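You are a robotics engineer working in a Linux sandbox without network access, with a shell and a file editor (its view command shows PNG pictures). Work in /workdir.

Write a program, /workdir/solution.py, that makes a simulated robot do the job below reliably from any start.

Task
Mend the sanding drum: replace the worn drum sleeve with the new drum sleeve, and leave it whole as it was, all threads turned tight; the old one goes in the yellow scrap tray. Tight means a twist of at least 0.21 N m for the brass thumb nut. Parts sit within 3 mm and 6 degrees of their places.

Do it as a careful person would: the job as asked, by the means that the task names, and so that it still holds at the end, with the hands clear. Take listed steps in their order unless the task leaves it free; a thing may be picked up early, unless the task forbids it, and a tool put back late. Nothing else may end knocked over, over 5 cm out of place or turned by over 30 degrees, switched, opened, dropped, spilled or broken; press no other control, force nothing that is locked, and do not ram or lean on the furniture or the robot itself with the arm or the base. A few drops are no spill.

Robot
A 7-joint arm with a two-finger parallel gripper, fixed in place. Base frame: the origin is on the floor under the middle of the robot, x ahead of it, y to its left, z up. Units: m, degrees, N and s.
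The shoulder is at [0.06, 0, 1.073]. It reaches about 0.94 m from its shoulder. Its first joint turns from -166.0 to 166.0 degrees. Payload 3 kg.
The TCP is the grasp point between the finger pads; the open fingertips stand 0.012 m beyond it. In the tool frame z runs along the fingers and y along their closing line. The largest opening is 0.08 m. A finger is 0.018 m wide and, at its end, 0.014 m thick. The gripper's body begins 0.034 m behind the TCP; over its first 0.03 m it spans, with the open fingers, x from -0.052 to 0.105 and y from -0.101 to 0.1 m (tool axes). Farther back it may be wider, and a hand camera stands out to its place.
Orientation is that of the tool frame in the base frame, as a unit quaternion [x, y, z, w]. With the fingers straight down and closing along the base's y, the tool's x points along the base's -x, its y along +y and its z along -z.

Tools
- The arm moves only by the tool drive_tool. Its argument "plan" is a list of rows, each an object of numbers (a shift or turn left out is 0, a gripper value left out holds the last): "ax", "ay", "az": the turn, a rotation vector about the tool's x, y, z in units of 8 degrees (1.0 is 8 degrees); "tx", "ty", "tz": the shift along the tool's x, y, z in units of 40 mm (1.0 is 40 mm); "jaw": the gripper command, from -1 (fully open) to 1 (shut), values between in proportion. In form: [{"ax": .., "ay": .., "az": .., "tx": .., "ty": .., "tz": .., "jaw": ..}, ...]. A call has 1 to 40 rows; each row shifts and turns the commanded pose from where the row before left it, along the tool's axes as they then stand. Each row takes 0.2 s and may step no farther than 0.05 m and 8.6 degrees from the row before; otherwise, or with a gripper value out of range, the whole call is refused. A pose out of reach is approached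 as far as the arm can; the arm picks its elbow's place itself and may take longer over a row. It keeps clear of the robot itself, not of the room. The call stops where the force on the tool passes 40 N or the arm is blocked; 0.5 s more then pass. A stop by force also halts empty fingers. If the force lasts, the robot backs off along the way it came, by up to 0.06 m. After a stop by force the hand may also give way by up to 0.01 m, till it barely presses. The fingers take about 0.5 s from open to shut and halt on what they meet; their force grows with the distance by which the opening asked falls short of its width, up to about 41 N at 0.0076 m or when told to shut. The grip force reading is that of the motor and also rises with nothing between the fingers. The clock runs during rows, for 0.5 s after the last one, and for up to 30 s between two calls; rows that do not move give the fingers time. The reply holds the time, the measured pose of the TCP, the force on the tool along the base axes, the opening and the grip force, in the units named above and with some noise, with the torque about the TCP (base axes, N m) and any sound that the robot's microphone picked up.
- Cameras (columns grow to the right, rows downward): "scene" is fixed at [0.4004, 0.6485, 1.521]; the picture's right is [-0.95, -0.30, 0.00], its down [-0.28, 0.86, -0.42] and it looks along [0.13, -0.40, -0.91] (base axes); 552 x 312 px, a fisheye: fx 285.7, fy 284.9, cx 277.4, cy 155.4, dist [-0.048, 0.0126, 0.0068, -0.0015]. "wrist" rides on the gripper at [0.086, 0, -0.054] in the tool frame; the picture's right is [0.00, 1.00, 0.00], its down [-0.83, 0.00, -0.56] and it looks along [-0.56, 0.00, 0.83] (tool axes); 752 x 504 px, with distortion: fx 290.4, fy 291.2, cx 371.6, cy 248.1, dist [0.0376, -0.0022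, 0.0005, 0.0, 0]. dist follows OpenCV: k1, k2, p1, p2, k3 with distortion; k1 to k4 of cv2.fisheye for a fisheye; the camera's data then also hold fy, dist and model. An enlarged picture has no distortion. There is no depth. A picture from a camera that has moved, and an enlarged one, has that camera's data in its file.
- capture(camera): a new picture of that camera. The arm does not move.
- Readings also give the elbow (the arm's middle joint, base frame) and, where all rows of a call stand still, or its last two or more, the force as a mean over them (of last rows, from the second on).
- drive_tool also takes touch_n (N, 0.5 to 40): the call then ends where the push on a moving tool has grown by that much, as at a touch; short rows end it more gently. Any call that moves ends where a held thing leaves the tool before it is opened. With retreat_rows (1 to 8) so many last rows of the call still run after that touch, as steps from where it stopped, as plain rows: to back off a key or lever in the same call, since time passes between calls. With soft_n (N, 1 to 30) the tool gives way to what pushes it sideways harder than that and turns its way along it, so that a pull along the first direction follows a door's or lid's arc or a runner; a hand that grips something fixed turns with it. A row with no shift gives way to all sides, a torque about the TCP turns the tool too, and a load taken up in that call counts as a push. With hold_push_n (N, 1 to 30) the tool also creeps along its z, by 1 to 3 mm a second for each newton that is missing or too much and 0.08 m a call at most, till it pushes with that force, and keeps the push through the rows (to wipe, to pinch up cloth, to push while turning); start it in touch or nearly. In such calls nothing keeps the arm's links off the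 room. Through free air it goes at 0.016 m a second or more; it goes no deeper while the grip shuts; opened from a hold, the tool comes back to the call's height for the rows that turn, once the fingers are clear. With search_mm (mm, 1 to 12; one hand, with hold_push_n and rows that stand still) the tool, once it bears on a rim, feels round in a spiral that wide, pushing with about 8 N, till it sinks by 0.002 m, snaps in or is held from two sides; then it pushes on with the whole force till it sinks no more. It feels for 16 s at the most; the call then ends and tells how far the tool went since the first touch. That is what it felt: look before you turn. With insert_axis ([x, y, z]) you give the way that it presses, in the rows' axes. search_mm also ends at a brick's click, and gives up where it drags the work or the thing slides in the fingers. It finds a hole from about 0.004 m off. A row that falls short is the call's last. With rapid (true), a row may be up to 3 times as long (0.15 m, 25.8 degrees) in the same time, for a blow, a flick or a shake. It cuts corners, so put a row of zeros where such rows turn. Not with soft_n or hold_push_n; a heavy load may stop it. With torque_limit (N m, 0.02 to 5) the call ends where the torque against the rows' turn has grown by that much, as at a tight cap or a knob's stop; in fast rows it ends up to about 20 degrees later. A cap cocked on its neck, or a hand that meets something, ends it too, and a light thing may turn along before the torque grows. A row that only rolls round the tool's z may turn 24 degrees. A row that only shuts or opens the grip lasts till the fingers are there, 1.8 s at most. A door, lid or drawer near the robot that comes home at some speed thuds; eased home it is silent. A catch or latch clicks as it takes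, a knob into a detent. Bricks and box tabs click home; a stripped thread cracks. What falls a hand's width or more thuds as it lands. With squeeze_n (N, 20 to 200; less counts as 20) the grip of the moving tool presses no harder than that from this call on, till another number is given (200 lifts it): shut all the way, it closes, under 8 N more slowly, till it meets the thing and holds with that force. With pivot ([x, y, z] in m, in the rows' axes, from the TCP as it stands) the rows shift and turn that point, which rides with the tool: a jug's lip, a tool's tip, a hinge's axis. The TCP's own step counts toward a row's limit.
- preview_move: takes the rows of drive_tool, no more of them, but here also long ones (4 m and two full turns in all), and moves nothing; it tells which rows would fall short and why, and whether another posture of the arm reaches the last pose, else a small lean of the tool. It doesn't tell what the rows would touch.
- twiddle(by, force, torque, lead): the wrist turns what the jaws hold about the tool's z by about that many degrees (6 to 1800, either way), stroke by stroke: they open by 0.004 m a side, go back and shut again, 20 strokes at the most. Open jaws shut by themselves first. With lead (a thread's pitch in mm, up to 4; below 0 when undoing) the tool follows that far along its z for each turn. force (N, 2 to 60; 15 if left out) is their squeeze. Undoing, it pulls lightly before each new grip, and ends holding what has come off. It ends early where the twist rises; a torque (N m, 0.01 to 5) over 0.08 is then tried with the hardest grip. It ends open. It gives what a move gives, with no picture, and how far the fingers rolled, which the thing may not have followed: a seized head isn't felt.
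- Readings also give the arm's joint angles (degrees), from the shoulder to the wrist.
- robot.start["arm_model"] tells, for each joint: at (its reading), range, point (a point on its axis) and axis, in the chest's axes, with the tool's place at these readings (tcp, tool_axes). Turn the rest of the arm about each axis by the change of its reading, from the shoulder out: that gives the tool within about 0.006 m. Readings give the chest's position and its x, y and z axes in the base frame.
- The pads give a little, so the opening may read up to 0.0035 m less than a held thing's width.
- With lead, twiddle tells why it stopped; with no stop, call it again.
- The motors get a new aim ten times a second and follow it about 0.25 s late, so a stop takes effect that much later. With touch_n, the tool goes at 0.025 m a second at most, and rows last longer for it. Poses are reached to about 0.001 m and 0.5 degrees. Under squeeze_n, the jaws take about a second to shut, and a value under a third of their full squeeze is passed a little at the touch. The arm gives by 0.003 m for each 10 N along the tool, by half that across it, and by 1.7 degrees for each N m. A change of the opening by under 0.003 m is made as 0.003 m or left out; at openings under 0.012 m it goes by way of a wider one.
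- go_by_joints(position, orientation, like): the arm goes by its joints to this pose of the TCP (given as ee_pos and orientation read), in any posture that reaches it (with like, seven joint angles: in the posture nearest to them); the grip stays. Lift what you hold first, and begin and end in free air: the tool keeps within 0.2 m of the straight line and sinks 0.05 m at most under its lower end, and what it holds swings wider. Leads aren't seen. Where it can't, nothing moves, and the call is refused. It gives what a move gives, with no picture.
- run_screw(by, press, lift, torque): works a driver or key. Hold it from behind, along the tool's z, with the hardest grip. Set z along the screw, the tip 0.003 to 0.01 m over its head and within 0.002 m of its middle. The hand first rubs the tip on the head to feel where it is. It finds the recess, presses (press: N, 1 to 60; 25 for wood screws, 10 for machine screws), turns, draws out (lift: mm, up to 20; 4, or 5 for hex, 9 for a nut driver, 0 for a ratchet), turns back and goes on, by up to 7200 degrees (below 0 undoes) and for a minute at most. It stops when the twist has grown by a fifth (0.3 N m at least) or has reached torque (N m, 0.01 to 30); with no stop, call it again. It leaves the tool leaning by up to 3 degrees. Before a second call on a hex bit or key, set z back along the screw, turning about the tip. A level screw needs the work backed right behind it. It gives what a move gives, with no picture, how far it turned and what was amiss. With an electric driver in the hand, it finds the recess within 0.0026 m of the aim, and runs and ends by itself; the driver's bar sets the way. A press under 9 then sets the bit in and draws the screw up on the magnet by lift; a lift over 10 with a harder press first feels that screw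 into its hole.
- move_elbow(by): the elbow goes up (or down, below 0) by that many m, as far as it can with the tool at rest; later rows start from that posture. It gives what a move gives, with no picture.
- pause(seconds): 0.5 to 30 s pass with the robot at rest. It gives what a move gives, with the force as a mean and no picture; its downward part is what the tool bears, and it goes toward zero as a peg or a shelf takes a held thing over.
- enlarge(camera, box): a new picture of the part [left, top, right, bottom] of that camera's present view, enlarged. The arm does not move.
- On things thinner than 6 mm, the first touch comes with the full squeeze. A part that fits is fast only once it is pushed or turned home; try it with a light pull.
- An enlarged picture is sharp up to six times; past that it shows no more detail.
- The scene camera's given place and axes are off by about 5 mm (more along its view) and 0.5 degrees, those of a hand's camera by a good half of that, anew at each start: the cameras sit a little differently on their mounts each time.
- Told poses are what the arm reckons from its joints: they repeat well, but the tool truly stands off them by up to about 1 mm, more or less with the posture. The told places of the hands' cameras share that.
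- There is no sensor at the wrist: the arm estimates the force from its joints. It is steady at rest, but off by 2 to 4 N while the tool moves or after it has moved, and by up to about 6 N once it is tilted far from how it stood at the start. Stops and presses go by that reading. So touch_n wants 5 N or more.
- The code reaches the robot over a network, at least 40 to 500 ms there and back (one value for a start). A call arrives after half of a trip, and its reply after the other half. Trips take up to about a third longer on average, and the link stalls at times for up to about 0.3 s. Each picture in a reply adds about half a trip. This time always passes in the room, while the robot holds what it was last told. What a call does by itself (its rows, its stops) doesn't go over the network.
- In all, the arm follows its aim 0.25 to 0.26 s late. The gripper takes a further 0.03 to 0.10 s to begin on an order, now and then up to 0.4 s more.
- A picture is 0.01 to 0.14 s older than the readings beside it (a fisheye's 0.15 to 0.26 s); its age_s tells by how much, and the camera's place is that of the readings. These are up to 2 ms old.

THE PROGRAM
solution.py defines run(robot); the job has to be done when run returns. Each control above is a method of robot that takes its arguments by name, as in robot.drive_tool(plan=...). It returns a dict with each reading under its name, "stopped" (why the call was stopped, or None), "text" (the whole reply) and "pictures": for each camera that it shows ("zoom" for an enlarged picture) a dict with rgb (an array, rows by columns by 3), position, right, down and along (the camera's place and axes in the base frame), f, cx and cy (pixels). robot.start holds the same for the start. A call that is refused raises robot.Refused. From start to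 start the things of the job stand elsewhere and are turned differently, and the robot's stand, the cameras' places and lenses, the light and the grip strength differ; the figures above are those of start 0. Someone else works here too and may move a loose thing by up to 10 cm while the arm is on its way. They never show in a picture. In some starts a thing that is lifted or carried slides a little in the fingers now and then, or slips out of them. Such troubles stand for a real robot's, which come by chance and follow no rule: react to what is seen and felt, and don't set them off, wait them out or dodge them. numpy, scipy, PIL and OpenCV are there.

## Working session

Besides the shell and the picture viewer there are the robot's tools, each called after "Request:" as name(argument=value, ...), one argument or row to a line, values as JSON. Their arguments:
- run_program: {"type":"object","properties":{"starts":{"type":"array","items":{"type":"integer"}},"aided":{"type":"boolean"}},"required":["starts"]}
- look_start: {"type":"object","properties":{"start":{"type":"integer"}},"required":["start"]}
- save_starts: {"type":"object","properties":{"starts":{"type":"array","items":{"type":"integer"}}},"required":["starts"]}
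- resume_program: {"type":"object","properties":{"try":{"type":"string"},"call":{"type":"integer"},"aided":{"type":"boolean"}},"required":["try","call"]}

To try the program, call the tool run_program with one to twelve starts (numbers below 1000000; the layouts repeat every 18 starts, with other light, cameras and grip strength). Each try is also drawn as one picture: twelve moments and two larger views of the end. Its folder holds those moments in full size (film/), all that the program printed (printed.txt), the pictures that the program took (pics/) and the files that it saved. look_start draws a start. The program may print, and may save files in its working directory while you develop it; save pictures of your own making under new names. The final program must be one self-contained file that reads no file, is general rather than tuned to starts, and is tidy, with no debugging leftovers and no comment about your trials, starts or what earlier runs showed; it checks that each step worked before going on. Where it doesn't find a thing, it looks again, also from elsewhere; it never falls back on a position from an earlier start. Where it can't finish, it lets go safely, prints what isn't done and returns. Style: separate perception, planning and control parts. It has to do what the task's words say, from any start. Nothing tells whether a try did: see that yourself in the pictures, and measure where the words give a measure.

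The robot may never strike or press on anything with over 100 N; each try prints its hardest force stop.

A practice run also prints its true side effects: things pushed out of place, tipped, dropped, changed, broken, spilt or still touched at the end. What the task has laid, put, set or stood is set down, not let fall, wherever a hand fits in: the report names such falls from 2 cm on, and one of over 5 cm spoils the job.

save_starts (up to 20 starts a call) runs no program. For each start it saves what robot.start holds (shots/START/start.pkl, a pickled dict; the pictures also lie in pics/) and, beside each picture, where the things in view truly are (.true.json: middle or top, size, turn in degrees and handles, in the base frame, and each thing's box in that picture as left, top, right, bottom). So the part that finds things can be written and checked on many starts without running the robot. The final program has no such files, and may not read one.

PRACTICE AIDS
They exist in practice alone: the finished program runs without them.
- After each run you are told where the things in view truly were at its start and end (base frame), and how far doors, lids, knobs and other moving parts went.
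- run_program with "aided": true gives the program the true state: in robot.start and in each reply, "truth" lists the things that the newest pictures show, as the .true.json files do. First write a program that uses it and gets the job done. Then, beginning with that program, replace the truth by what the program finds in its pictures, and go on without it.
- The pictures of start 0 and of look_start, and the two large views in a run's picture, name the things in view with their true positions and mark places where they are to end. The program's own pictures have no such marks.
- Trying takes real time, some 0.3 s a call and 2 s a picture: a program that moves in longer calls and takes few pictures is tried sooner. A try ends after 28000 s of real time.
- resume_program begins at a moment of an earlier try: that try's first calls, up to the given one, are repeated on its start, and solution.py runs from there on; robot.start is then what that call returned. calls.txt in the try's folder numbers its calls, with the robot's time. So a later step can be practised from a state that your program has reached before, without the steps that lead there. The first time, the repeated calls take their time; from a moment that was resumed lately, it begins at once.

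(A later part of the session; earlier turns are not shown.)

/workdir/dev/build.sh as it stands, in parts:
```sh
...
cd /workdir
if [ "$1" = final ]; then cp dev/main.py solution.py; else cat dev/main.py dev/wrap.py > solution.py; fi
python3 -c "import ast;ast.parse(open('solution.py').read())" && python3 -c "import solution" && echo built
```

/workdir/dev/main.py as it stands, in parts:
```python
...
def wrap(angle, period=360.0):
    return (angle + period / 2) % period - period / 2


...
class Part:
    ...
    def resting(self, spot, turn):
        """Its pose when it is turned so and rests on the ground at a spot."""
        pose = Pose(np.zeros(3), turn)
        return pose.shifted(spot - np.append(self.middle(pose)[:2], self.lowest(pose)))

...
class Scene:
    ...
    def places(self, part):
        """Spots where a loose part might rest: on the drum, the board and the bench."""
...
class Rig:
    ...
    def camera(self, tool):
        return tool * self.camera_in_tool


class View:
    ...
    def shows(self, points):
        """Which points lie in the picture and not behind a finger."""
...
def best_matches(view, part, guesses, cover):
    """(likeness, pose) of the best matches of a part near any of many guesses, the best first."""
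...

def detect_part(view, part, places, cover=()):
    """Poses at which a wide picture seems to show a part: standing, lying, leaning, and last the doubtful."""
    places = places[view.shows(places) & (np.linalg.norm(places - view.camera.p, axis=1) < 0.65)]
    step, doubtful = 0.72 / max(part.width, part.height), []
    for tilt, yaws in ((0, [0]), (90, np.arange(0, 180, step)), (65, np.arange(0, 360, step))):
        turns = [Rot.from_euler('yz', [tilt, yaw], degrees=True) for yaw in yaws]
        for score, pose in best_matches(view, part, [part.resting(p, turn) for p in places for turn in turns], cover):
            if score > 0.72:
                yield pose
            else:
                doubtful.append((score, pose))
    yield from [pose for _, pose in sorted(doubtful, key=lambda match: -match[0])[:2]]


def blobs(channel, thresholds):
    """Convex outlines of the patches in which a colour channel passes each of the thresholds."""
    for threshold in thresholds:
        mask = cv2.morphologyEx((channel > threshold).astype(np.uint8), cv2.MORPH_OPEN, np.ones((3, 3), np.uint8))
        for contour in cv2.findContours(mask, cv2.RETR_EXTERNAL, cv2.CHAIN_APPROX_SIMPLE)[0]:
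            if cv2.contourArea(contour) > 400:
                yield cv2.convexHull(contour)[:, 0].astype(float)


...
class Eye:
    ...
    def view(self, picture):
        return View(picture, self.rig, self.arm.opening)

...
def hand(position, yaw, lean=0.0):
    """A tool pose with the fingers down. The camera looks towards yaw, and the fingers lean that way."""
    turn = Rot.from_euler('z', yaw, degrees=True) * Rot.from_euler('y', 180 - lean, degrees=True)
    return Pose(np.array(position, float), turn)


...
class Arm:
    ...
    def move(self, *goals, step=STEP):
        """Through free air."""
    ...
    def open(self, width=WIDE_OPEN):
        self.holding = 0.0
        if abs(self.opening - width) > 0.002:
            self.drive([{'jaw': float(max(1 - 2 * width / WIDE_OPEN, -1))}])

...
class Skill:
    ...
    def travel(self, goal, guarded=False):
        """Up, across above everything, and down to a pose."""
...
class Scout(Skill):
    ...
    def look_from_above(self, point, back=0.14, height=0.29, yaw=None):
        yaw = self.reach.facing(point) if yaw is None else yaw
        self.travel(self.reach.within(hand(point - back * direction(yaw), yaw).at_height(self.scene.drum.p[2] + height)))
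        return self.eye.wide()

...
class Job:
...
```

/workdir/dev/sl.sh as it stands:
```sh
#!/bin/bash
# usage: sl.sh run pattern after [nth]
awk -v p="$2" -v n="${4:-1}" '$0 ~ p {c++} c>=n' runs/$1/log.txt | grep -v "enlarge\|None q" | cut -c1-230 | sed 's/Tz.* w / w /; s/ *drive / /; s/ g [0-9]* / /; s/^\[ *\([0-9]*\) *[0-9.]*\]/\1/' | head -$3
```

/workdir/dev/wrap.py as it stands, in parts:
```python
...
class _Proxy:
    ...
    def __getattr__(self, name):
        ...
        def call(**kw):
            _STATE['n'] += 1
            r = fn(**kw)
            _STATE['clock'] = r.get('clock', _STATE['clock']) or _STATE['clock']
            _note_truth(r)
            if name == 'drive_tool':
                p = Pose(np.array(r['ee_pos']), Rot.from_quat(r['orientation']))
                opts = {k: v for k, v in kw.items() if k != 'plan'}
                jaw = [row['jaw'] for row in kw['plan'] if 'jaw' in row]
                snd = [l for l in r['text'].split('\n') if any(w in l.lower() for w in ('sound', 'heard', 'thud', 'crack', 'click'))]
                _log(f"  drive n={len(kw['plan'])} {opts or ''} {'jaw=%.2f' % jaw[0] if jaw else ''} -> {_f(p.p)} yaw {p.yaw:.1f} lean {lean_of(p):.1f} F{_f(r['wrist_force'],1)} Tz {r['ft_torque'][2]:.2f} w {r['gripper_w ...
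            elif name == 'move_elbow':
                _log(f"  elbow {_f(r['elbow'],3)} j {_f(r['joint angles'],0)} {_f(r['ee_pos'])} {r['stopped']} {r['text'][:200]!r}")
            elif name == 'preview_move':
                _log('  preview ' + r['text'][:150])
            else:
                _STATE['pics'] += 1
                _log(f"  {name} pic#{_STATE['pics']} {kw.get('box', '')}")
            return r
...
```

View /workdir/work/m.png

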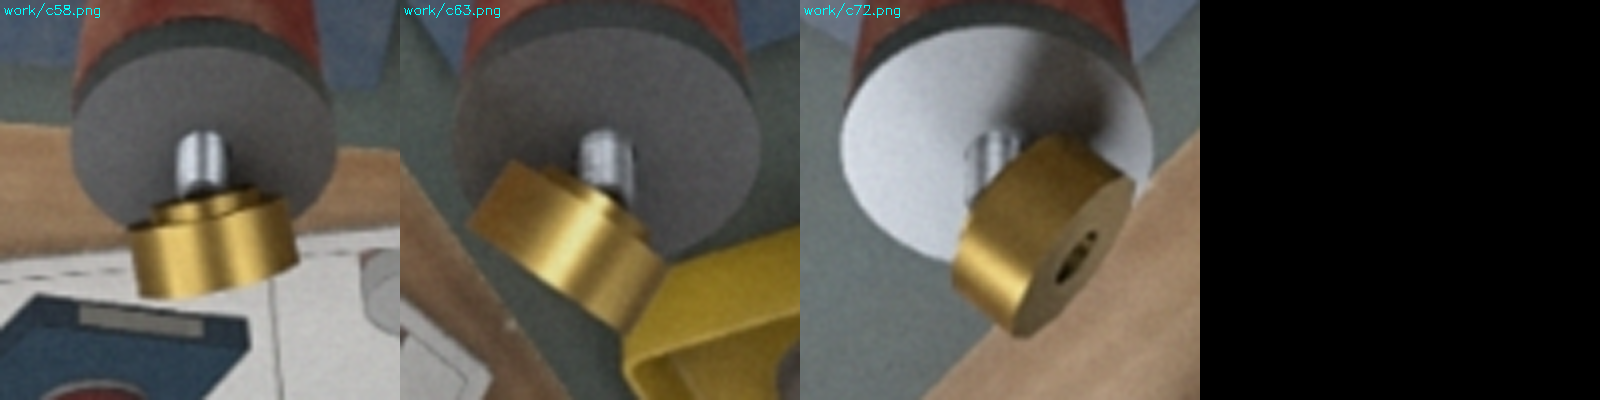

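```bash
cd /workdir && python3 - <<'E'
s=open('dev/main.py').read()
old=s[s.index("def detect_part("):s.index("def blobs(")]
new='''def detect_part(view, part, places, cover=()):
    """Poses at which a wide picture seems to show a part: standing, hanging, lying, leaning, and last the doubtful."""
    raised = places[:, 2] > places[:, 2].min() + 0.1
    near = view.shows(places) & (np.linalg.norm(places - view.camera.p, axis=1) < 0.65)
    step, doubtful = 0.72 / max(part.width, part.height), []
    for tilt, span, chosen in ((0, 1, near), (25, 360, near & raised), (48, 360, near & raised), (90, 180, near), (65, 360, near)):
        turns = [Rot.from_euler('yz', [tilt, yaw], degrees=True) for yaw in np.arange(0, span, step)]
        for score, pose in best_matches(view, part, [part.resting(p, turn) for p in places[chosen] for turn in turns], cover):
            if score > 0.72:
                yield pose
            else:
                doubtful.append((score, pose))
    yield from [pose for _, pose in sorted(doubtful, key=lambda match: -match[0])[:2]]


'''
s=s.replace(old,new)
open('dev/main.py','w').write(s)
E
MOST=4 N=5 timeout 570 python3 dev/t_det.py '027_start14' '027_start2' '027_start11' '026_start*' '023_start1[16]' '023_start2' '023_start8'
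```

```text
027_start14 26 nut tilt 0 shown True 1s *1.22/1
027_start14 30 washer tilt 0 shown True 1s *0.83/1
027_start14 34 washer tilt 0 shown True 1s *0.94/0
027_start14 58 nut tilt 52 shown True 15s 0.84/98 0.73/98 1.06/85 0.78/72 0.70/59 0.69/68
027_start14 63 nut tilt 52 shown True 3s *0.83/52
027_start2 26 nut tilt 0 shown True 1s *1.24/1
027_start2 30 nut tilt 0 shown True 1s *1.21/1
027_start2 37 washer tilt 155 shown True 1s *1.25/24
027_start2 49 new sleeve tilt 0 shown True 1s *0.99/2
027_start2 54 new sleeve tilt 0 shown True 1s *1.11/0
027_start11 30 nut tilt 0 shown True 1s *1.17/1
027_start11 34 washer tilt 0 shown True 1s *0.95/0
027_start11 40 worn sleeve tilt 0 shown True 1s *0.82/1
027_start11 52 washer tilt 0 shown True 1s *0.86/0
027_start11 57 nut tilt 0 shown True 1s *1.18/2
026_start11 33 washer tilt 0 shown True 1s *0.95/1
026_start11 37 worn sleeve tilt 125 shown False 29s 0.82/32 0.78/106 0.68/88 0.66/72
026_start11 44 worn sleeve tilt 90 shown True 36s 0.77/40 0.99/91 0.92/91 0.72/93 0.89/57 0.71/59 0.67/89
026_start11 49 worn sleeve tilt 90 shown False 29s 0.81/43 0.89/69 0.63/30
026_start11 60 worn sleeve tilt 90 shown True 37s 0.76/95 0.68/91
026_start14 32 washer tilt 0 shown True 1s *0.93/0
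026_start14 36 worn sleeve tilt 86 shown True 29s *0.70/86
026_start14 45 worn sleeve tilt 86 shown True 19s 0.77/6 *0.82/86
026_start14 56 worn sleeve tilt 86 shown True 13s *0.78/86
026_start14 63 worn sleeve tilt 86 shown False 48s 0.70/91
026_start2 30 washer tilt 0 shown True 1s *0.95/0
026_start2 34 worn sleeve tilt 56 shown True 39s 0.82/34 0.77/45 0.86/93 *0.99/56
026_start2 40 worn sleeve tilt 0 shown True 1s *0.94/1
026_start2 49 new sleeve tilt 0 shown True 1s *1.00/1
026_start8 30 washer tilt 0 shown True 1s *0.97/0
026_start8 34 worn sleeve tilt 107 shown True 16s *0.89/107
026_start8 37 worn sleeve tilt 107 shown True 51s 0.77/96 0.70/54 0.68/97
026_start8 50 worn sleeve tilt 107 shown True 42s *1.00/73
026_start8 71 worn sleeve tilt 107 shown True 24s *0.93/106
023_start11 30 washer tilt 0 shown True 1s *0.95/1
023_start11 34 worn sleeve tilt 90 shown True 17s *0.90/90
023_start11 46 worn sleeve tilt 180 shown True 1s *1.02/0
023_start11 50 new sleeve tilt 90 shown True 18s *1.21/91
023_start11 59 new sleeve tilt 0 shown True 1s *1.04/1
023_start16 26 nut tilt 0 shown True 1s *1.15/0
023_start16 30 washer tilt 156 shown True 1s *1.17/20
023_start16 35 washer tilt 180 shown True 1s *0.94/0
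023_start16 41 worn sleeve tilt 0 shown True 1s *0.75/1
023_start16 57 nut tilt 0 shown True 1s *1.15/2
023_start2 29 washer tilt 0 shown True 1s *0.95/0
023_start2 33 worn sleeve tilt 91 shown True 19s 0.84/35 0.75/47 *0.82/91
023_start8 30 washer tilt 0 shown True 1s *0.94/1
023_start8 34 worn sleeve tilt 109 shown True 18s *0.89/108
```

```bash
cd /workdir && cat > dev/e11.py <<'E'

def _steps(self):
    def wind():
        s = self.scout
        for k in range(2):
            s.travel(hand([0.3358, 0.3635, 0.80], -7, 31.6))
            print(self.arm.reading['joint angles'], self.arm.wound)
            if k:
                with suppress(Trouble):
                    self.arm.move(hand([0.3314, 0.3567, 0.935], -1, 28))
                print(self.arm.reading['joint angles'], self.arm.wound)
            s.look_from_above(self.scene.drum.p)
            print(self.arm.reading['joint angles'], self.arm.wound)
    return [('measure', self.scout.measure_drum), ('wind', wind)]
Job.steps = _steps
E
python3 - <<'E'
s=open('/workdir/dev/wrap.py').read()
s=s.replace("elif name == 'move_elbow':","elif name in ('move_elbow', 'go_by_joints'):")
open('/workdir/dev/wrap.py','w').write(s)
E
cat dev/main.py dev/wrap.py dev/e11.py > solution.py; python3 -c "import solution"
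```

```text
(no output)
```

Request:
run_program(
  starts=[14],
  aided=true,
)

```text
start 14: the program ran to its end; ended at 60 s after 32 calls; force stops 0; side effects: none; picture: runs/028_start14/film.png
truly, at the start (base frame, m): new drum sleeve middle [0.562, 0.358, 0.794], turned 77.0 degrees; clamp washer middle [0.463, 0.491, 0.867], turned -45.0 degrees; brass thumb nut middle [0.463, 0.491, 0.88], turned -45.0 degrees; worn drum sleeve middle [0.463, 0.491, 0.825], turned -45.0 degrees; yellow scrap tray top [0.311, 0.643, 0.761], turned -45.0 degrees; yellow scrap tray middle [0.311, 0.643, 0.774], turned -45.0 degrees
truly, at the end (base frame, m): new drum sleeve middle [0.562, 0.358, 0.794], turned 77.0 degrees; clamp washer middle [0.463, 0.491, 0.867], turned -45.0 degrees; brass thumb nut middle [0.463, 0.491, 0.88], turned -45.0 degrees; worn drum sleeve middle [0.463, 0.491, 0.825], turned -45.0 degrees; yellow scrap tray top [0.311, 0.643, 0.761], turned -45.0 degrees; sanding drum middle [0.463, 0.491, 0.821], turned -45.0 degrees; sanding drum kit board middle [0.463, 0.491, 0.748], turned -45.0 degrees; yellow scrap tray middle [0.311, 0.643, 0.774], turned -45.0 degrees
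measure
wind
[114.8, 32.5, -56.7, 147.2, -46.8, 4.6, 118.5] True
[42.1, -7.3, 8.2, 130.6, 1.7, 56.8, -1.4] False
[-58.1, -37.3, 122.6, 150.5, -13.4, 1.0, 93.0] True
[-10.9, -19.5, 69.8, 155.6, -18.0, 18.2, 77.7] True
[40.6, -7.4, 10.0, 130.9, 1.1, 56.3, -0.8] False
Done: the new sleeve is on, the nut is tight and the worn sleeve is in the scrap tray.
calls 32 pics 8 clock 59.4
```

```bash
cd /workdir && sed -i 's/^_SEED = .*/_SEED = 1/' dev/drop.py && cat dev/main.py dev/wrap.py dev/drop.py > solution.py; python3 -c "import solution"
```

```text
(no output)
```

Request:
run_program(
  starts=[13,14,5,9,16,3],
  aided=true,
)

```text
start 13: the program ran to its end; ended at 475 s after 232 calls; force stops 0; side effects: drum worn is still touched; picture: runs/029_start13/film.png
truly, at the start (base frame, m): new drum sleeve middle [0.656, -0.033, 0.794], turned -175.0 degrees; clamp washer middle [0.675, 0.07, 0.867], turned -90.0 degrees; brass thumb nut middle [0.675, 0.07, 0.88], turned -90.0 degrees; worn drum sleeve middle [0.675, 0.07, 0.825], turned -90.0 degrees; yellow scrap tray top [0.675, 0.285, 0.761], turned -90.0 degrees
truly, at the end (base frame, m): new drum sleeve middle [0.656, -0.033, 0.794], turned -175.0 degrees; clamp washer middle [0.496, -0.082, 0.744], turned -108.0 degrees; brass thumb nut middle [0.495, 0.069, 0.748], turned -50.0 degrees; worn drum sleeve middle [0.435, 0.189, 1.04], turned -21.0 degrees; yellow scrap tray top [0.675, 0.285, 0.761], turned -90.0 degrees; sanding drum middle [0.675, 0.07, 0.821], turned -90.0 degrees; yellow scrap tray middle [0.675, 0.285, 0.774], turned -90.0 degrees; sanding drum kit board middle [0.675, 0.07, 0.748], turned -90.0 degrees
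~^^
  File "solution.py", line 1194, in unwind
    arm.take_posture(tool, joints)
    ~~~~~~~~~~~~~~~~^^^^^^^^^^^^^^
  File "solution.py", line 1144, in take_posture
    self.reading = self.robot.go_by_joints(position=tool.p.tolist(), orientation=tool.R.as_quat().tolist(), like=joints)
                   ~~~~~~~~~~~~~~~~~~~~~~~^^^^^^^^^^^^^^^^^^^^^^^^^^^^^^^^^^^^^^^^^^^^^^^^^^^^^^^^^^^^^^^^^^^^^^^^^^^^^^
  File "solution.py", line 1869, in call
    r = fn(**kw)
           ~~~~~~~~~~~~^^
Refused: it found no way there; nothing moved

During handling of the above exception, another exception occurred:

Traceback (most recent call last):
  File "solution.py", line 1942, in run
    _run0(_Proxy(robot))
    ~~~~~^^^^^^^^^^^^^^^
  File "solution.py", line 1835, in run
    job.handler.let_go()
    ~~~~~~~~~~~~~~~~~~^^
  File "solution.py", line 1925, in g
    r = f(self, *a, **k)
  File "solution.py", line 1527, in let_go
    self.put_away(on_the_spot)
    ~~~~~~~~~~~~~^^^^^^^^^^^^^
  File "solution.py", line 1925, in g
    r = f(self, *a, **k)
  File "solution.py", line 1507, in put_away
    self.park(look=False)
    ~~~~~~~~~^^^^^^^^^^^^
  File "solution.py", line 1925, in g
    r = f(self, *a, **k)
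  File "solution.py", line 1493, in park
    self.scout.see(self.set_down(spot, yaw, look))
                   ~~~~~~~~~~~~~^^^^^^^^^^^^^^^^^
  File "solution.py", line 1925, in g
    r = f(self, *a, **k)
  File "solution.py", line 1475, in set_down
    self.travel(over(0.025))
    ~~~~~~~~~~~^^^^^^^^^^^^^
  File "solution.py", line 1182, in travel
    self.unwind()
    ~~~~~~~~~~~^^
  File "solution.py", line 1194, in unwind
    arm.take_posture(tool, joints)
    ~~~~~~~~~~~~~~~~^^^^^^^^^^^^^^
  File "solution.py", line 1144, in take_posture
    self.reading = self.robot.go_by_joints(position=tool.p.tolist(), orientation=tool.R.as_quat().tolist(), like=joints)
                   ~~~~~~~~~~~~~~~~~~~~~~~^^^^^^^^^^^^^^^^^^^^^^^^^^^^^^^^^^^^^^^^^^^^^^^^^^^^^^^^^^^^^^^^^^^^^^^^^^^^^^
  File "solution.py", line 1869, in call
    r = fn(**kw)
Refused: it found no way there; nothing moved

calls 232 pics 45 clock 474.0

start 14: the program ran to its end; ended at 636 s after 432 calls; force stops 0; side effects: none; picture: runs/029_start14/film.png
truly, at the start (base frame, m): new drum sleeve middle [0.562, 0.358, 0.794], turned 77.0 degrees; clamp washer middle [0.463, 0.491, 0.867], turned -45.0 degrees; brass thumb nut middle [0.463, 0.491, 0.88], turned -45.0 degrees; worn drum sleeve middle [0.463, 0.491, 0.825], turned -45.0 degrees; yellow scrap tray top [0.311, 0.643, 0.761], turned -45.0 degrees; yellow scrap tray middle [0.311, 0.643, 0.774], turned -45.0 degrees
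truly, at the end (base frame, m): new drum sleeve middle [0.464, 0.492, 0.825], turned 91.0 degrees; clamp washer middle [0.464, 0.492, 0.867], turned -118.0 degrees; brass thumb nut middle [0.464, 0.492, 0.88], turned 7.0 degrees; worn drum sleeve middle [0.312, 0.643, 0.798], turned -27.0 degrees; yellow scrap tray top [0.311, 0.643, 0.761], turned -45.0 degrees; sanding drum middle [0.464, 0.492, 0.821], turned -45.0 degrees; sanding drum kit board middle [0.463, 0.491, 0.748], turned -45.0 degrees; yellow scrap tray middle [0.311, 0.643, 0.774], turned -45.0 degrees
find and measure the drum
find the tray and the new sleeve
take the nut off
take the washer off
  trouble: the part has slipped out of the fingers
  DROP washer at row 3 of 17
  trouble: the part has slipped out of the fingers
  DROP washer at row 7 of 17
  trouble: the part has slipped out of the fingers
put the worn sleeve in the scrap tray
fit the new sleeve
  DROP new sleeve at row 3 of 5
  trouble: the part has slipped out of the fingers
fit the washer
screw the nut on tight
  trouble: the part has slipped out of the fingers
check the result
Done: the new sleeve is on, the nut is tight and the worn sleeve is in the scrap tray.
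calls 432 pics 92 clock 635.7

start 5: the program ran to its end; ended at 1166 s after 676 calls; force stops 1, the hardest at 40 N; side effects: drum nut was dropped, not set down; picture: runs/029_start5/film.png
truly, at the start (base frame, m): new drum sleeve middle [0.561, 0.446, 0.794], turned -9.0 degrees; clamp washer middle [0.357, 0.598, 0.867], turned -45.0 degrees; brass thumb nut middle [0.357, 0.598, 0.88], turned -45.0 degrees; worn drum sleeve middle [0.357, 0.598, 0.825], turned -45.0 degrees; yellow scrap tray top [0.205, 0.75, 0.761], turned -45.0 degrees
truly, at the end (base frame, m): new drum sleeve middle [0.357, 0.597, 0.825], turned 12.0 degrees; clamp washer middle [0.358, 0.597, 0.867], turned -44.0 degrees; brass thumb nut middle [0.357, 0.597, 0.88], turned 39.0 degrees; worn drum sleeve middle [0.207, 0.749, 0.798], turned -29.0 degrees; yellow scrap tray top [0.205, 0.75, 0.761], turned -45.0 degrees; sanding drum middle [0.357, 0.597, 0.821], turned -45.0 degrees; sanding drum kit board middle [0.357, 0.598, 0.748], turned -45.0 degrees; yellow scrap tray middle [0.205, 0.75, 0.774], turned -45.0 degrees
find and measure the drum
find the tray and the new sleeve
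take the nut off
  trouble: the nut does not come undone
take the washer off
  DROP washer at row 4 of 12
  trouble: the part has slipped out of the fingers
put the worn sleeve in the scrap tray
fit the new sleeve
  DROP new sleeve at row 4 of 18
  trouble: the part has slipped out of the fingers
fit the washer
screw the nut on tight
  DROP nut at row 9 of 16
  trouble: the part has slipped out of the fingers
  DROP nut at row 17 of 19
  trouble: the part has slipped out of the fingers
check the result
Done: the new sleeve is on, the nut is tight and the worn sleeve is in the scrap tray.
calls 676 pics 173 clock 1165.5

start 9: the program ran to its end; ended at 963 s after 552 calls; force stops 0; side effects: drum washer was dropped, not set down; drum nut was dropped, not set down; picture: runs/029_start9/film.png
truly, at the start (base frame, m): new drum sleeve middle [0.614, 0.437, 0.794], turned 149.0 degrees; clamp washer middle [0.499, 0.597, 0.867], turned -45.0 degrees; brass thumb nut middle [0.499, 0.597, 0.88], turned -45.0 degrees; worn drum sleeve middle [0.499, 0.597, 0.825], turned -45.0 degrees; yellow scrap tray top [0.347, 0.749, 0.761], turned -45.0 degrees; sanding drum middle [0.499, 0.597, 0.821], turned -45.0 degrees
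truly, at the end (base frame, m): new drum sleeve middle [0.499, 0.598, 0.825], turned 166.0 degrees; clamp washer middle [0.499, 0.597, 0.867], turned -72.0 degrees; brass thumb nut middle [0.498, 0.597, 0.88], turned -14.0 degrees; worn drum sleeve middle [0.345, 0.748, 0.798], turned -30.0 degrees; yellow scrap tray top [0.347, 0.749, 0.761], turned -45.0 degrees; sanding drum middle [0.498, 0.597, 0.821], turned -45.0 degrees; sanding drum kit board middle [0.499, 0.597, 0.748], turned -45.0 degrees; yellow scrap tray middle [0.347, 0.749, 0.774], turned -45.0 degrees
find and measure the drum
find the tray and the new sleeve
take the nut off
  DROP nut at row 3 of 15
  trouble: the part has slipped out of the fingers
take the washer off
put the worn sleeve in the scrap tray
  DROP worn sleeve at row 9 of 12
  trouble: the part has slipped out of the fingers
fit the new sleeve
fit the washer
  DROP washer at row 16 of 18
  trouble: the part has slipped out of the fingers
  DROP washer at row 15 of 17
  trouble: the part has slipped out of the fingers
screw the nut on tight
  DROP nut at row 7 of 16
  trouble: the part has slipped out of the fingers
check the result
Done: the new sleeve is on, the nut is tight and the worn sleeve is in the scrap tray.
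calls 552 pics 140 clock 962.5

start 16: the program ran to its end; ended at 666 s after 509 calls; force stops 0; side effects: none; picture: runs/029_start16/film.png
truly, at the start (base frame, m): new drum sleeve middle [0.584, 0.417, 0.794], turned -115.0 degrees; clamp washer middle [0.393, 0.562, 0.867], turned -45.0 degrees; brass thumb nut middle [0.393, 0.562, 0.88], turned -45.0 degrees; worn drum sleeve middle [0.393, 0.562, 0.825], turned -45.0 degrees; yellow scrap tray top [0.241, 0.714, 0.761], turned -45.0 degrees
truly, at the end (base frame, m): new drum sleeve middle [0.393, 0.562, 0.825], turned -94.0 degrees; clamp washer middle [0.393, 0.562, 0.867], turned 60.0 degrees; brass thumb nut middle [0.393, 0.562, 0.88], turned -10.0 degrees; worn drum sleeve middle [0.241, 0.714, 0.798], turned -27.0 degrees; yellow scrap tray top [0.241, 0.714, 0.761], turned -45.0 degrees; sanding drum middle [0.393, 0.562, 0.821], turned -45.0 degrees; sanding drum kit board middle [0.393, 0.562, 0.748], turned -45.0 degrees; yellow scrap tray middle [0.241, 0.714, 0.774], turned -45.0 degrees
find and measure the drum
find the tray and the new sleeve
take the nut off
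take the washer off
put the worn sleeve in the scrap tray
  DROP worn sleeve at row 12 of 22
  trouble: the part has slipped out of the fingers
  trouble: the part has slipped out of the fingers
  trouble: the part has slipped out of the fingers
fit the new sleeve
  DROP new sleeve at row 1 of 4
  trouble: the part has slipped out of the fingers
fit the washer
  DROP washer at row 13 of 18
  trouble: the part has slipped out of the fingers
screw the nut on tight
  DROP nut at row 10 of 16
  trouble: the part has slipped out of the fingers
check the result
Done: the new sleeve is on, the nut is tight and the worn sleeve is in the scrap tray.
calls 509 pics 111 clock 665.4

start 3: the program ran to its end; ended at 521 s after 367 calls; force stops 0; side effects: none; picture: runs/029_start3/film.png
truly, at the start (base frame, m): new drum sleeve middle [0.59, 0.443, 0.794], turned 86.0 degrees; clamp washer middle [0.499, 0.527, 0.867], turned -45.0 degrees; brass thumb nut middle [0.499, 0.527, 0.88], turned -45.0 degrees; worn drum sleeve middle [0.499, 0.527, 0.825], turned -45.0 degrees; yellow scrap tray top [0.347, 0.679, 0.761], turned -45.0 degrees; sanding drum middle [0.499, 0.527, 0.821], turned -45.0 degrees; yellow scrap tray middle [0.347, 0.679, 0.774], turned -45.0 degrees; sanding drum kit board middle [0.499, 0.527, 0.748], turned -45.0 degrees
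truly, at the end (base frame, m): new drum sleeve middle [0.499, 0.527, 0.825], turned 47.0 degrees; clamp washer middle [0.499, 0.527, 0.867], turned -46.0 degrees; brass thumb nut middle [0.499, 0.527, 0.88], turned -36.0 degrees; worn drum sleeve middle [0.346, 0.68, 0.798], turned -28.0 degrees; yellow scrap tray top [0.347, 0.679, 0.761], turned -45.0 degrees; sanding drum middle [0.499, 0.527, 0.821], turned -45.0 degrees; sanding drum kit board middle [0.499, 0.527, 0.748], turned -45.0 degrees; yellow scrap tray middle [0.347, 0.679, 0.774], turned -45.0 degrees
find and measure the drum
find the tray and the new sleeve
take the nut off
take the washer off
put the worn sleeve in the scrap tray
  DROP worn sleeve at row 7 of 9
  trouble: the part has slipped out of the fingers
fit the new sleeve
  DROP new sleeve at row 2 of 5
  trouble: the part has slipped out of the fingers
fit the washer
screw the nut on tight
check the result
Done: the new sleeve is on, the nut is tight and the worn sleeve is in the scrap tray.
calls 367 pics 83 clock 520.9
```

```bash
cd /workdir && cat runs/029_start13/printed.txt | head -14; grep -v "enlarge\|None q" runs/029_start13/log.txt | grep "^\[" | tail -75 | cut -c1-200 | sed 's/Tz.* w / w /; s/ *drive / /; s/ g [0-9]* / /'
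```

```text
find and measure the drum
find the tray and the new sleeve
take the nut off
  DROP nut at row 4 of 15
  trouble: the part has slipped out of the fingers
  DROP nut at row 4 of 17
  trouble: the part has slipped out of the fingers
take the washer off
put the worn sleeve in the scrap tray
  DROP worn sleeve at row 3 of 12
  trouble: the part has slipped out of the fingers
  refused: it found no way there; nothing moved
Traceback (most recent call last):
  File "solution.py", line 1832, in run
[ 192   358.3]     fit SLEEVE [0.7591 0.3723 0.7646] yaw -8.0 tilt 59.9 q 0.60 err_mm [119.0 200.1 -16.9] true yaw -68.0 tilt 56 (0.0s)
[ 192   358.3]     fit SLEEVE [0.7646 0.3301 0.7646] yaw 19.4 tilt 58.9 q 0.46 err_mm [122.1 167.6 -16.3] true yaw -68.0 tilt 56 (0.0s)
[ 192   358.3]     fit SLEEVE [0.8484 0.4517 0.7816] yaw -88.8 tilt 107.2 q 0.78 err_mm [179.6 242.5 -29.4] true yaw -68.0 tilt 56 (0.0s)
[ 192   358.3]     fit SLEEVE [0.8298 0.0068 0.7646] yaw -1.7 tilt 55.6 q 0.58 err_mm [204.2 36.9 -8.5] true yaw -175.0 tilt 0 (0.0s)
[ 192   358.3]     fit SLEEVE [0.8499 0.1909 0.7646] yaw 24.4 tilt 72.2 q 0.45 err_mm [210.1 31.2 -24.1] true yaw -68.0 tilt 56 (0.0s)
[ 192   358.3]     fit SLEEVE [0.6599 0.1358 0.7932] yaw 75.8 tilt 75.3 q 0.69 err_mm [-3.8 -3.4 2.7] true yaw -68.0 tilt 56 (0.0s)
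[ 192   358.3]     fit SLEEVE [0.6802 0.0683 0.7565] yaw -20.8 tilt 36.0 q 0.73 err_mm [44.4 93.2 -7.5] true yaw -175.0 tilt 0 (0.0s)
[ 192   358.3]     fit SLEEVE [0.8121 0.2939 0.7816] yaw -215.7 tilt 67.5 q 0.46 err_mm [112.6 140.2 -4.3] true yaw -68.0 tilt 56 (0.0s)
[ 192   358.3]     fit SLEEVE [0.8568 0.0309 0.7646] yaw -107.9 tilt 66.1 q 0.63 err_mm [190.3 31.8 -14.4] true yaw -175.0 tilt 0 (0.0s)
[ 192   358.3] > confirm worn sleeve 
[ 193   393.2] n=16   -> [0.6709 0.1731 0.9347] yaw -84.4 lean 0.2 F[-1.0 -1.2 1.7]  w 0.0745 j3 -10 j7 97  
[ 195   397.3] n=12   -> [0.6707 0.1725 0.9348] yaw -14.3 lean 0.1 F[-1.2 -0.7 0.5]  w 0.0745 j3 0 j7 30  
[ 196   397.3]     fit SLEEVE [0.6716 0.1430 0.7796] yaw 89.1 tilt 55.9 q 0.98 err_mm [-0.4 -0.4 0.3] true yaw -68.0 tilt 56 (0.3s)
[ 196   397.3]     fit SLEEVE [0.6715 0.1424 0.7793] yaw 89.1 tilt 56.2 q 0.97 err_mm [-0.5 -0.8 -0.2] true yaw -68.0 tilt 56 (0.3s)
[ 196   397.3] < confirm = True
[ 196   397.3] > take worn sleeve 0
[ 196   397.3] > pick worn sleeve 0
[ 196   397.3] > approach worn sleeve 0
[ 197   400.4] n=1  jaw=-0.75 -> [0.6707 0.1727 0.9348] yaw -14.4 lean 0.1 F[-1.2 -0.7 0.4]  w 0.0705 j3 0 j7 30  
[ 197   400.4] > choose_grip worn sleeve 0
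[ 198   400.4]   preview every row is in reach
[ 199   404.9] n=15   -> [0.6708 0.1995 0.9261] yaw 89.9 lean -5.3 F[-0.6 -0.4 0.8]  w 0.0705 j3 13 j7 -62  
[ 200   407.9] n=10 {'touch_n': 8}  -> [0.6714 0.1992 0.8753] yaw 89.8 lean -5.2 F[-1.1 1.0 3.4]  w 0.0705 j3 12 j7 -60  
[ 200   407.9] > see worn sleeve
[ 201   407.9]     fit SLEEVE [0.6718 0.1427 0.7792] yaw 89.2 tilt 56.2 q 1.00 err_mm [-0.2 -0.6 -0.2] true yaw -68.0 tilt 56 (0.3s)
[ 201   407.9] < see = True
[ 202   410.1] n=1   -> [0.6715 0.1993 0.8756] yaw 89.8 lean -5.2 F[-1.0 1.1 3.4]  w 0.0705 j3 12 j7 -60  
[ 203   413.5] n=12 {'touch_n': 6}  -> [0.6713 0.1997 0.8184] yaw 89.8 lean -5.3 F[-2.0 0.4 2.5]  w 0.0705 j3 11 j7 -59  
[ 204   414.7] n=1   -> [0.6715 0.1994 0.8164] yaw 89.8 lean -5.2 F[-0.6 0.2 2.8]  w 0.0705 j3 11 j7 -59  
[ 205   415.8] n=1   -> [0.6714 0.1993 0.8163] yaw -269.7 lean -5.2 F[0.3 0.2 3.3]  w 0.0705 j3 11 j7 -59  
[ 206   417.0] n=1   -> [0.6726 0.1994 0.8173] yaw -269.8 lean -4.7 F[-0.8 0.3 2.2]  w 0.0705 j3 11 j7 -60  
[ 207   419.0] n=1 {'squeeze_n': 20} jaw=1.00 -> [0.6723 0.1995 0.8171] yaw 89.8 lean -4.7 F[-0.6 0.2 2.2]  w 0.0530 j3 11 j7 -59  
[ 207   419.0] > lift worn sleeve 
[ 208   420.6] n=3 {'touch_n': 8}  -> [0.6724 0.1997 0.8294] yaw 89.8 lean -4.7 F[-0.1 -0.7 0.1]  w 0.0530 j3 11 j7 -60  
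[ 208   420.6] > park 
[ 209   420.6]   preview every row is in reach
[ 209   420.6] > set_down  146.6 1
[ 210   427.1] n=23   -> [0.4332 0.1887 0.8335] yaw -213.4 lean 50.0 F[-1.1 -1.2 0.0]  w 0.0530 j3 24 j7 -152  
[ 211   427.1]     fit SLEEVE [0.4340 0.1866 0.7660] yaw -213.4 tilt 3.4 q 0.76 err_mm [-0.4 0.3 -0.1] true yaw -21.0 tilt 1 (4.8s)
[ 212   433.8] n=1   -> [0.4336 0.1877 0.8280] yaw -213.5 lean 50.0 F[0.2 -1.6 0.0]  w 0.0530 j3 23 j7 -152  
[ 213   436.5] n=12 {'touch_n': 5}  -> [0.4338 0.1880 0.8086] yaw -213.5 lean 50.0 F[-1.0 -2.3 0.4]  w 0.0530 j3 23 j7 -153 STOP row 9: the force on the tool changed by as much a 
[ 214   438.0] n=5 {'touch_n': 5}  -> [0.4341 0.1879 0.8083] yaw -213.4 lean 50.0 F[-0.9 -3.2 -0.9]  w 0.0530 j3 23 j7 -153 STOP row 3: the force on the tool changed by as much a 
[ 215   439.4] n=1  jaw=-0.75 -> [0.4340 0.1889 0.8087] yaw -213.5 lean 50.0 F[0.6 -3.4 -0.3]  w 0.0700 j3 23 j7 -153  
[ 216   441.0] n=3   -> [0.4338 0.1882 0.8517] yaw -213.5 lean 50.0 F[-0.4 -2.5 -2.2]  w 0.0700 j3 24 j7 -151  
[ 216   441.0] > see worn sleeve
[ 217   441.0]     fit SLEEVE [0.4346 0.1879 0.7410] yaw -213.4 tilt 3.0 q 0.77 err_mm [-1.3 0.5 0.9] true yaw -20.0 tilt 0 (3.2s)
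[ 217   441.0] < see = True
[ 217   441.0] > pick worn sleeve 0
[ 217   441.0] > approach worn sleeve 0
[ 217   441.0] > choose_grip worn sleeve 0
[ 218   441.0]   preview every row is in reach
[ 219   451.4] n=21   -> [0.4306 0.1881 0.9627] yaw 26.6 lean -0.0 F[-1.1 -1.2 1.2]  w 0.0700 j3 59 j7 -21  
[ 220   457.0] n=23 {'touch_n': 8}  -> [0.4304 0.1892 0.8500] yaw 26.8 lean 0.1 F[-0.7 -1.0 3.1]  w 0.0700 j3 65 j7 19  
[ 220   457.0] > see worn sleeve
[ 221   457.0]     fit SLEEVE [0.4339 0.1874 0.7403] yaw -213.4 tilt 0.3 q 0.98 err_mm [-0.0 -0.4 0.3] true yaw -20.0 tilt 0 (0.2s)
[ 221   457.0] < see = True
[ 222   459.2] n=1   -> [0.4337 0.1879 0.8480] yaw 26.8 lean 0.1 F[-0.1 -0.6 1.3]  w 0.0700 j3 63 j7 20  
[ 223   461.8] n=8 {'touch_n': 6}  -> [0.4336 0.1882 0.8121] yaw 26.8 lean 0.1 F[-1.3 -0.2 2.7]  w 0.0700 j3 48 j7 29  
[ 224   463.0] n=1   -> [0.4337 0.1883 0.8092] yaw 26.8 lean 0.1 F[-0.3 1.0 2.5]  w 0.0700 j3 47 j7 30  
[ 225   464.1] n=1   -> [0.4336 0.1872 0.8091] yaw 26.8 lean -0.1 F[-0.6 1.0 2.9]  w 0.0700 j3 46 j7 30  
[ 226   466.3] n=1 {'squeeze_n': 20} jaw=1.00 -> [0.4336 0.1875 0.8091] yaw 26.8 lean -0.0 F[0.0 1.1 2.6]  w 0.0522 j3 46 j7 30  
[ 226   466.3] > lift worn sleeve 
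[ 227   467.9] n=3 {'touch_n': 8}  -> [0.4332 0.1877 0.8208] yaw 26.8 lean -0.0 F[-0.4 -1.1 -0.5]  w 0.0522 j3 50 j7 27  
[ 228   471.4] n=12   -> [0.4345 0.1880 1.0727] yaw 26.3 lean -0.1 F[-2.2 -0.8 0.0]  w 0.0522 j3 131 j7 23  
[ 229   471.4] < scrap raised Refused: it found no way there; nothing moved
[ 229   471.4] > let_go 
[ 229   471.4] > put_away 0
[ 229   471.4] > park 
[ 230   471.4]   preview every row is in reach
[ 230   471.4] > set_down  26.68 0
[ 231   474.0] n=2   -> [0.4346 0.1879 1.0725] yaw 26.3 lean -0.1 F[-2.2 -0.9 0.0]  w 0.0522 j3 131 j7 23  
[ 232   474.0] < set_down raised Refused: it found no way there; nothing moved
[ 232   474.0] < park raised Refused: it found no way there; nothing moved
[ 232   474.0] < put_away raised Refused: it found no way there; nothing moved
[ 232   474.0] < let_go raised Refused: it found no way there; nothing moved
```

```bash
cd /workdir && dev/sl.sh 029_start5 "> undo" 90 | cut -c1-200; grep -n "STOP" runs/029_start5/log.txt | grep -v "changed by\|torque\|sank" | cut -c1-220
```

```text
27 > undo 
27 > grip 1
28 n=1  jaw=-0.20 -> [0.5620 0.4462 0.9370] yaw 76.7 lean -0.1 F[-1.3 -1.4 0.0]  w 0.0480 j3 25 j7 -25  
29 n=12   -> [0.3560 0.5974 0.9193] yaw 8.8 lean 0.1 F[-0.9 0.3 -1.2]  w 0.0480 j3 17 j7 62  
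29 > see nut
30     fit NUT [0.3580 0.5978 0.8713] yaw 38.0 tilt 0.0 q 0.92 err_mm [1.0 -0.2 -0.7] true yaw -45.0 tilt 0 (0.2s)
30 < see = True
31 n=1   -> [0.3573 0.5976 0.9085] yaw 8.8 lean 0.1 F[-0.9 0.7 0.3]  w 0.0480 j3 17 j7 62  
32 n=5 {'touch_n': 6}  -> [0.3575 0.5979 0.8881] yaw 8.8 lean 0.1 F[0.1 -1.4 2.1]  w 0.0480 j3 17 j7 62  
32 > see nut 0.003 0.002
33     fit NUT [0.3568 0.5975 0.8724] yaw 29.8 tilt 0.0 q 1.00 err_mm [-0.2 -0.5 0.4] true yaw -45.0 tilt 0 (0.1s)
33 < see = True
34 n=1   -> [0.3560 0.5977 0.8893] yaw 8.8 lean 0.1 F[-0.5 -0.7 0.0]  w 0.0480 j3 17 j7 63  
35 n=1   -> [0.3571 0.5969 0.8893] yaw 8.8 lean 0.1 F[-1.2 -1.3 0.2]  w 0.0480 j3 17 j7 62  
36 n=1   -> [0.3569 0.5971 0.8895] yaw 8.3 lean -0.2 F[-0.7 0.9 -0.6]  w 0.0480 j3 17 j7 63  
37 n=1 {'squeeze_n': 200} jaw=1.00 -> [0.3567 0.5973 0.8893] yaw 8.4 lean 0.0 F[0.2 3.0 -0.5]  w 0.0320 j3 17 j7 63  
37 < grip = -0.02
38 n=1   -> [0.3567 0.5973 0.8893] yaw 8.4 lean 0.0 F[-1.2 -2.1 3.1]  w 0.0320 j3 17 j7 63  
39 n=10   -> [0.3569 0.5970 0.8895] yaw 58.7 lean 0.0 F[-2.4 -1.8 4.7]  w 0.0320 j3 26 j7 16  
40 n=1   -> [0.3569 0.5970 0.8895] yaw 58.7 lean 0.0 F[-1.6 -1.4 1.4]  w 0.0320 j3 26 j7 16  
41 n=7   -> [0.3572 0.5977 0.8899] yaw -171.4 lean 0.1 F[1.5 -1.4 -1.1]  w 0.0320 j3 47 j7 -103  
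41 > grip 1
42 n=1  jaw=-0.20 -> [0.3568 0.5981 0.8903] yaw -171.4 lean 0.1 F[-0.7 -0.3 -0.7]  w 0.0480 j3 47 j7 -103  
43 n=9   -> [0.3566 0.5976 0.8902] yaw 8.1 lean 0.0 F[-1.9 -1.0 -0.7]  w 0.0480 j3 16 j7 63  
43 > see nut 0.003 0.002
44     fit NUT [0.3571 0.5970 0.8731] yaw -150.3 tilt 0.0 q 1.00 err_mm [0.1 -0.0 0.1] true yaw 135.0 tilt 0 (0.1s)
44 < see = True
45 n=1 {'squeeze_n': 200} jaw=1.00 -> [0.3565 0.5976 0.8903] yaw 8.4 lean 0.0 F[-0.3 1.7 -1.1]  w 0.0320 j3 16 j7 62  
45 < grip = -0.01
46 n=9   -> [0.3571 0.5977 0.8909] yaw -171.3 lean -0.2 F[0.5 -2.8 -1.7]  w 0.0319 j3 47 j7 -103  
46 > grip 1
47 n=1  jaw=-0.20 -> [0.3565 0.5985 0.8909] yaw -171.3 lean -0.2 F[-1.0 -0.7 -0.7]  w 0.0478 j3 47 j7 -103  
48 n=8   -> [0.3569 0.5969 0.8903] yaw 8.1 lean 0.0 F[-2.1 0.0 -0.1]  w 0.0478 j3 16 j7 62  
48 > see nut 0.003 0.002
49     fit NUT [0.3566 0.5982 0.8746] yaw 29.6 tilt 0.0 q 1.00 err_mm [-0.4 0.2 1.6] true yaw -45.0 tilt 0 (0.1s)
49 < see = True
50 n=1   -> [0.3559 0.5981 0.8920] yaw 8.6 lean 0.0 F[0.0 -0.2 -1.5]  w 0.0478 j3 16 j7 62  
51 n=1   -> [0.3569 0.5987 0.8910] yaw 8.6 lean 0.0 F[-0.3 -0.3 -0.1]  w 0.0478 j3 16 j7 62  
52 n=1   -> [0.3569 0.5985 0.8924] yaw 8.6 lean 0.0 F[-0.8 -0.3 -0.7]  w 0.0478 j3 16 j7 62  
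53 n=1 {'squeeze_n': 200} jaw=1.00 -> [0.3571 0.5978 0.8921] yaw 8.6 lean -0.1 F[1.6 -3.2 -1.0]  w 0.0319 j3 16 j7 62  
53 < grip = 0.02
54 n=9   -> [0.3567 0.5977 0.8929] yaw -171.5 lean -0.2 F[-1.9 0.4 -1.4]  w 0.0319 j3 47 j7 -103  
54 > grip 1
55 n=1  jaw=-0.20 -> [0.3567 0.5977 0.8930] yaw -171.5 lean -0.2 F[-1.9 0.2 -1.4]  w 0.0478 j3 47 j7 -103  
56 n=9   -> [0.3570 0.5977 0.8929] yaw 8.4 lean -0.1 F[-0.7 -1.8 -2.0]  w 0.0478 j3 17 j7 63  
56 > see nut 0.003 0.002
57     fit NUT [0.3574 0.5974 0.8740] yaw -151.1 tilt 0.0 q 1.00 err_mm [0.4 -0.6 -0.0] true yaw 134.0 tilt 0 (0.2s)
57 < see = True
58 n=1   -> [0.3574 0.5976 0.8913] yaw 8.8 lean -0.2 F[-1.6 -0.3 -1.0]  w 0.0478 j3 17 j7 62  
59 n=1 {'squeeze_n': 200} jaw=1.00 -> [0.3575 0.5979 0.8913] yaw 8.4 lean -0.2 F[-1.8 2.0 -2.4]  w 0.0319 j3 17 j7 62  
59 < grip = 0.03
60 n=9   -> [0.3567 0.5975 0.8919] yaw -171.2 lean 0.0 F[-3.6 2.8 -3.0]  w 0.0319 j3 47 j7 -103  
60 > grip 1
61 n=1  jaw=-0.20 -> [0.3576 0.5972 0.8924] yaw -171.6 lean 0.0 F[-0.3 -0.8 -1.3]  w 0.0478 j3 46 j7 -103  
62 n=8   -> [0.3578 0.5974 0.8923] yaw 8.1 lean -0.1 F[-0.3 0.2 -1.0]  w 0.0478 j3 16 j7 62  
62 > see nut 0.003 0.002
63     fit NUT [0.3565 0.5976 0.8750] yaw 29.1 tilt 0.0 q 1.00 err_mm [-0.5 -0.4 -0.0] true yaw -46.0 tilt 0 (0.1s)
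63 < see = True
64 n=1   -> [0.3575 0.5974 0.8921] yaw 8.6 lean -0.1 F[-0.6 0.3 -0.8]  w 0.0478 j3 16 j7 62  
65 n=1   -> [0.3566 0.5981 0.8919] yaw 8.6 lean -0.1 F[-0.4 0.2 -1.2]  w 0.0478 j3 16 j7 62  
66 n=1 {'squeeze_n': 200} jaw=1.00 -> [0.3562 0.5976 0.8917] yaw 8.6 lean -0.1 F[-0.6 -0.4 -0.8]  w 0.0319 j3 16 j7 62  
66 < grip = -0.04
66 < undo raised Trouble: the nut does not come undone
66 < remove_nut raised Trouble: the nut does not come undone
66 > let_go 
67 n=1  jaw=-0.20 -> [0.3562 0.5976 0.8917] yaw 8.6 lean -0.1 F[-0.4 -0.5 -0.9]  w 0.0478 j3 16 j7 62  
67 > rise 
68 n=4   -> [0.3565 0.5975 0.9263] yaw 8.6 lean -0.1 F[-0.5 -0.9 -2.0]  w 0.0478 j3 17 j7 62  
68 > remove_nut 
68 > undo 
68 > grip 1
69 n=3   -> [0.3563 0.5976 0.9218] yaw 8.6 lean 0.2 F[-1.2 -1.4 0.1]  w 0.0478 j3 17 j7 62  
69 > see nut
70     fit NUT [0.3569 0.5977 0.8754] yaw 28.9 tilt 0.0 q 1.00 err_mm [-0.1 -0.3 0.4] true yaw -46.0 tilt 0 (0.2s)
70 < see = True
71 n=1   -> [0.3564 0.5980 0.9128] yaw 8.6 lean 0.2 F[-2.1 -0.4 -1.0]  w 0.0478 j3 17 j7 62  
72 n=5 {'touch_n': 6}  -> [0.3569 0.5985 0.8923] yaw 8.6 lean 0.2 F[-2.2 -1.4 -0.5]  w 0.0478 j3 16 j7 62  
72 > see nut 0.003 0.002
73     fit NUT [0.3566 0.5977 0.8752] yaw 28.8 tilt 0.0 q 1.00 err_mm [-0.4 -0.3 0.2] true yaw -46.0 tilt 0 (0.1s)
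73 < see = True
74 n=1 {'squeeze_n': 200} jaw=1.00 -> [0.3568 0.5980 0.8925] yaw 8.6 lean 0.2 F[-0.7 -0.7 0.1]  w 0.0319 j3 16 j7 62  
74 < grip = 0.16
75 n=9   -> [0.3570 0.5977 0.8933] yaw -171.5 lean -0.3 F[-0.8 -0.9 -0.3]  w 0.0319 j3 47 j7 -103  
75 > grip 1
76 n=1  jaw=-0.20 -> [0.3570 0.5978 0.8933] yaw -171.5 lean -0.3 F[-0.4 -0.8 -0.2]  w 0.0478 j3 47 j7 -103  
77 n=9   -> [0.3571 0.5981 0.8931] yaw 8.3 lean 0.0 F[0.8 -0.7 0.2]  w 0.0478 j3 16 j7 62  
77 > see nut 0.003 0.002
78     fit NUT [0.3567 0.5982 0.8762] yaw -151.7 tilt 0.0 q 1.00 err_mm [-0.3 0.2 0.2] true yaw 133.0 tilt 0 (0.1s)
78 < see = True
79 n=1 {'squeeze_n': 200} jaw=1.00 -> [0.3571 0.5978 0.8930] yaw 8.6 lean 0.0 F[0.6 -1.1 -1.5]  w 0.0319 j3 16 j7 62  
673:[ 321   494.0]   drive n=12 {'touch_n': 5}  -> [0.2278 0.4703 0.7561] yaw -199.5 lean -0.2 F[0.0 -0.7 0.8] Tz 0.01 w 0.0304 g 40 j3 4 j7 -85 STOP row 9: the force on the tool passed its limit at  
```

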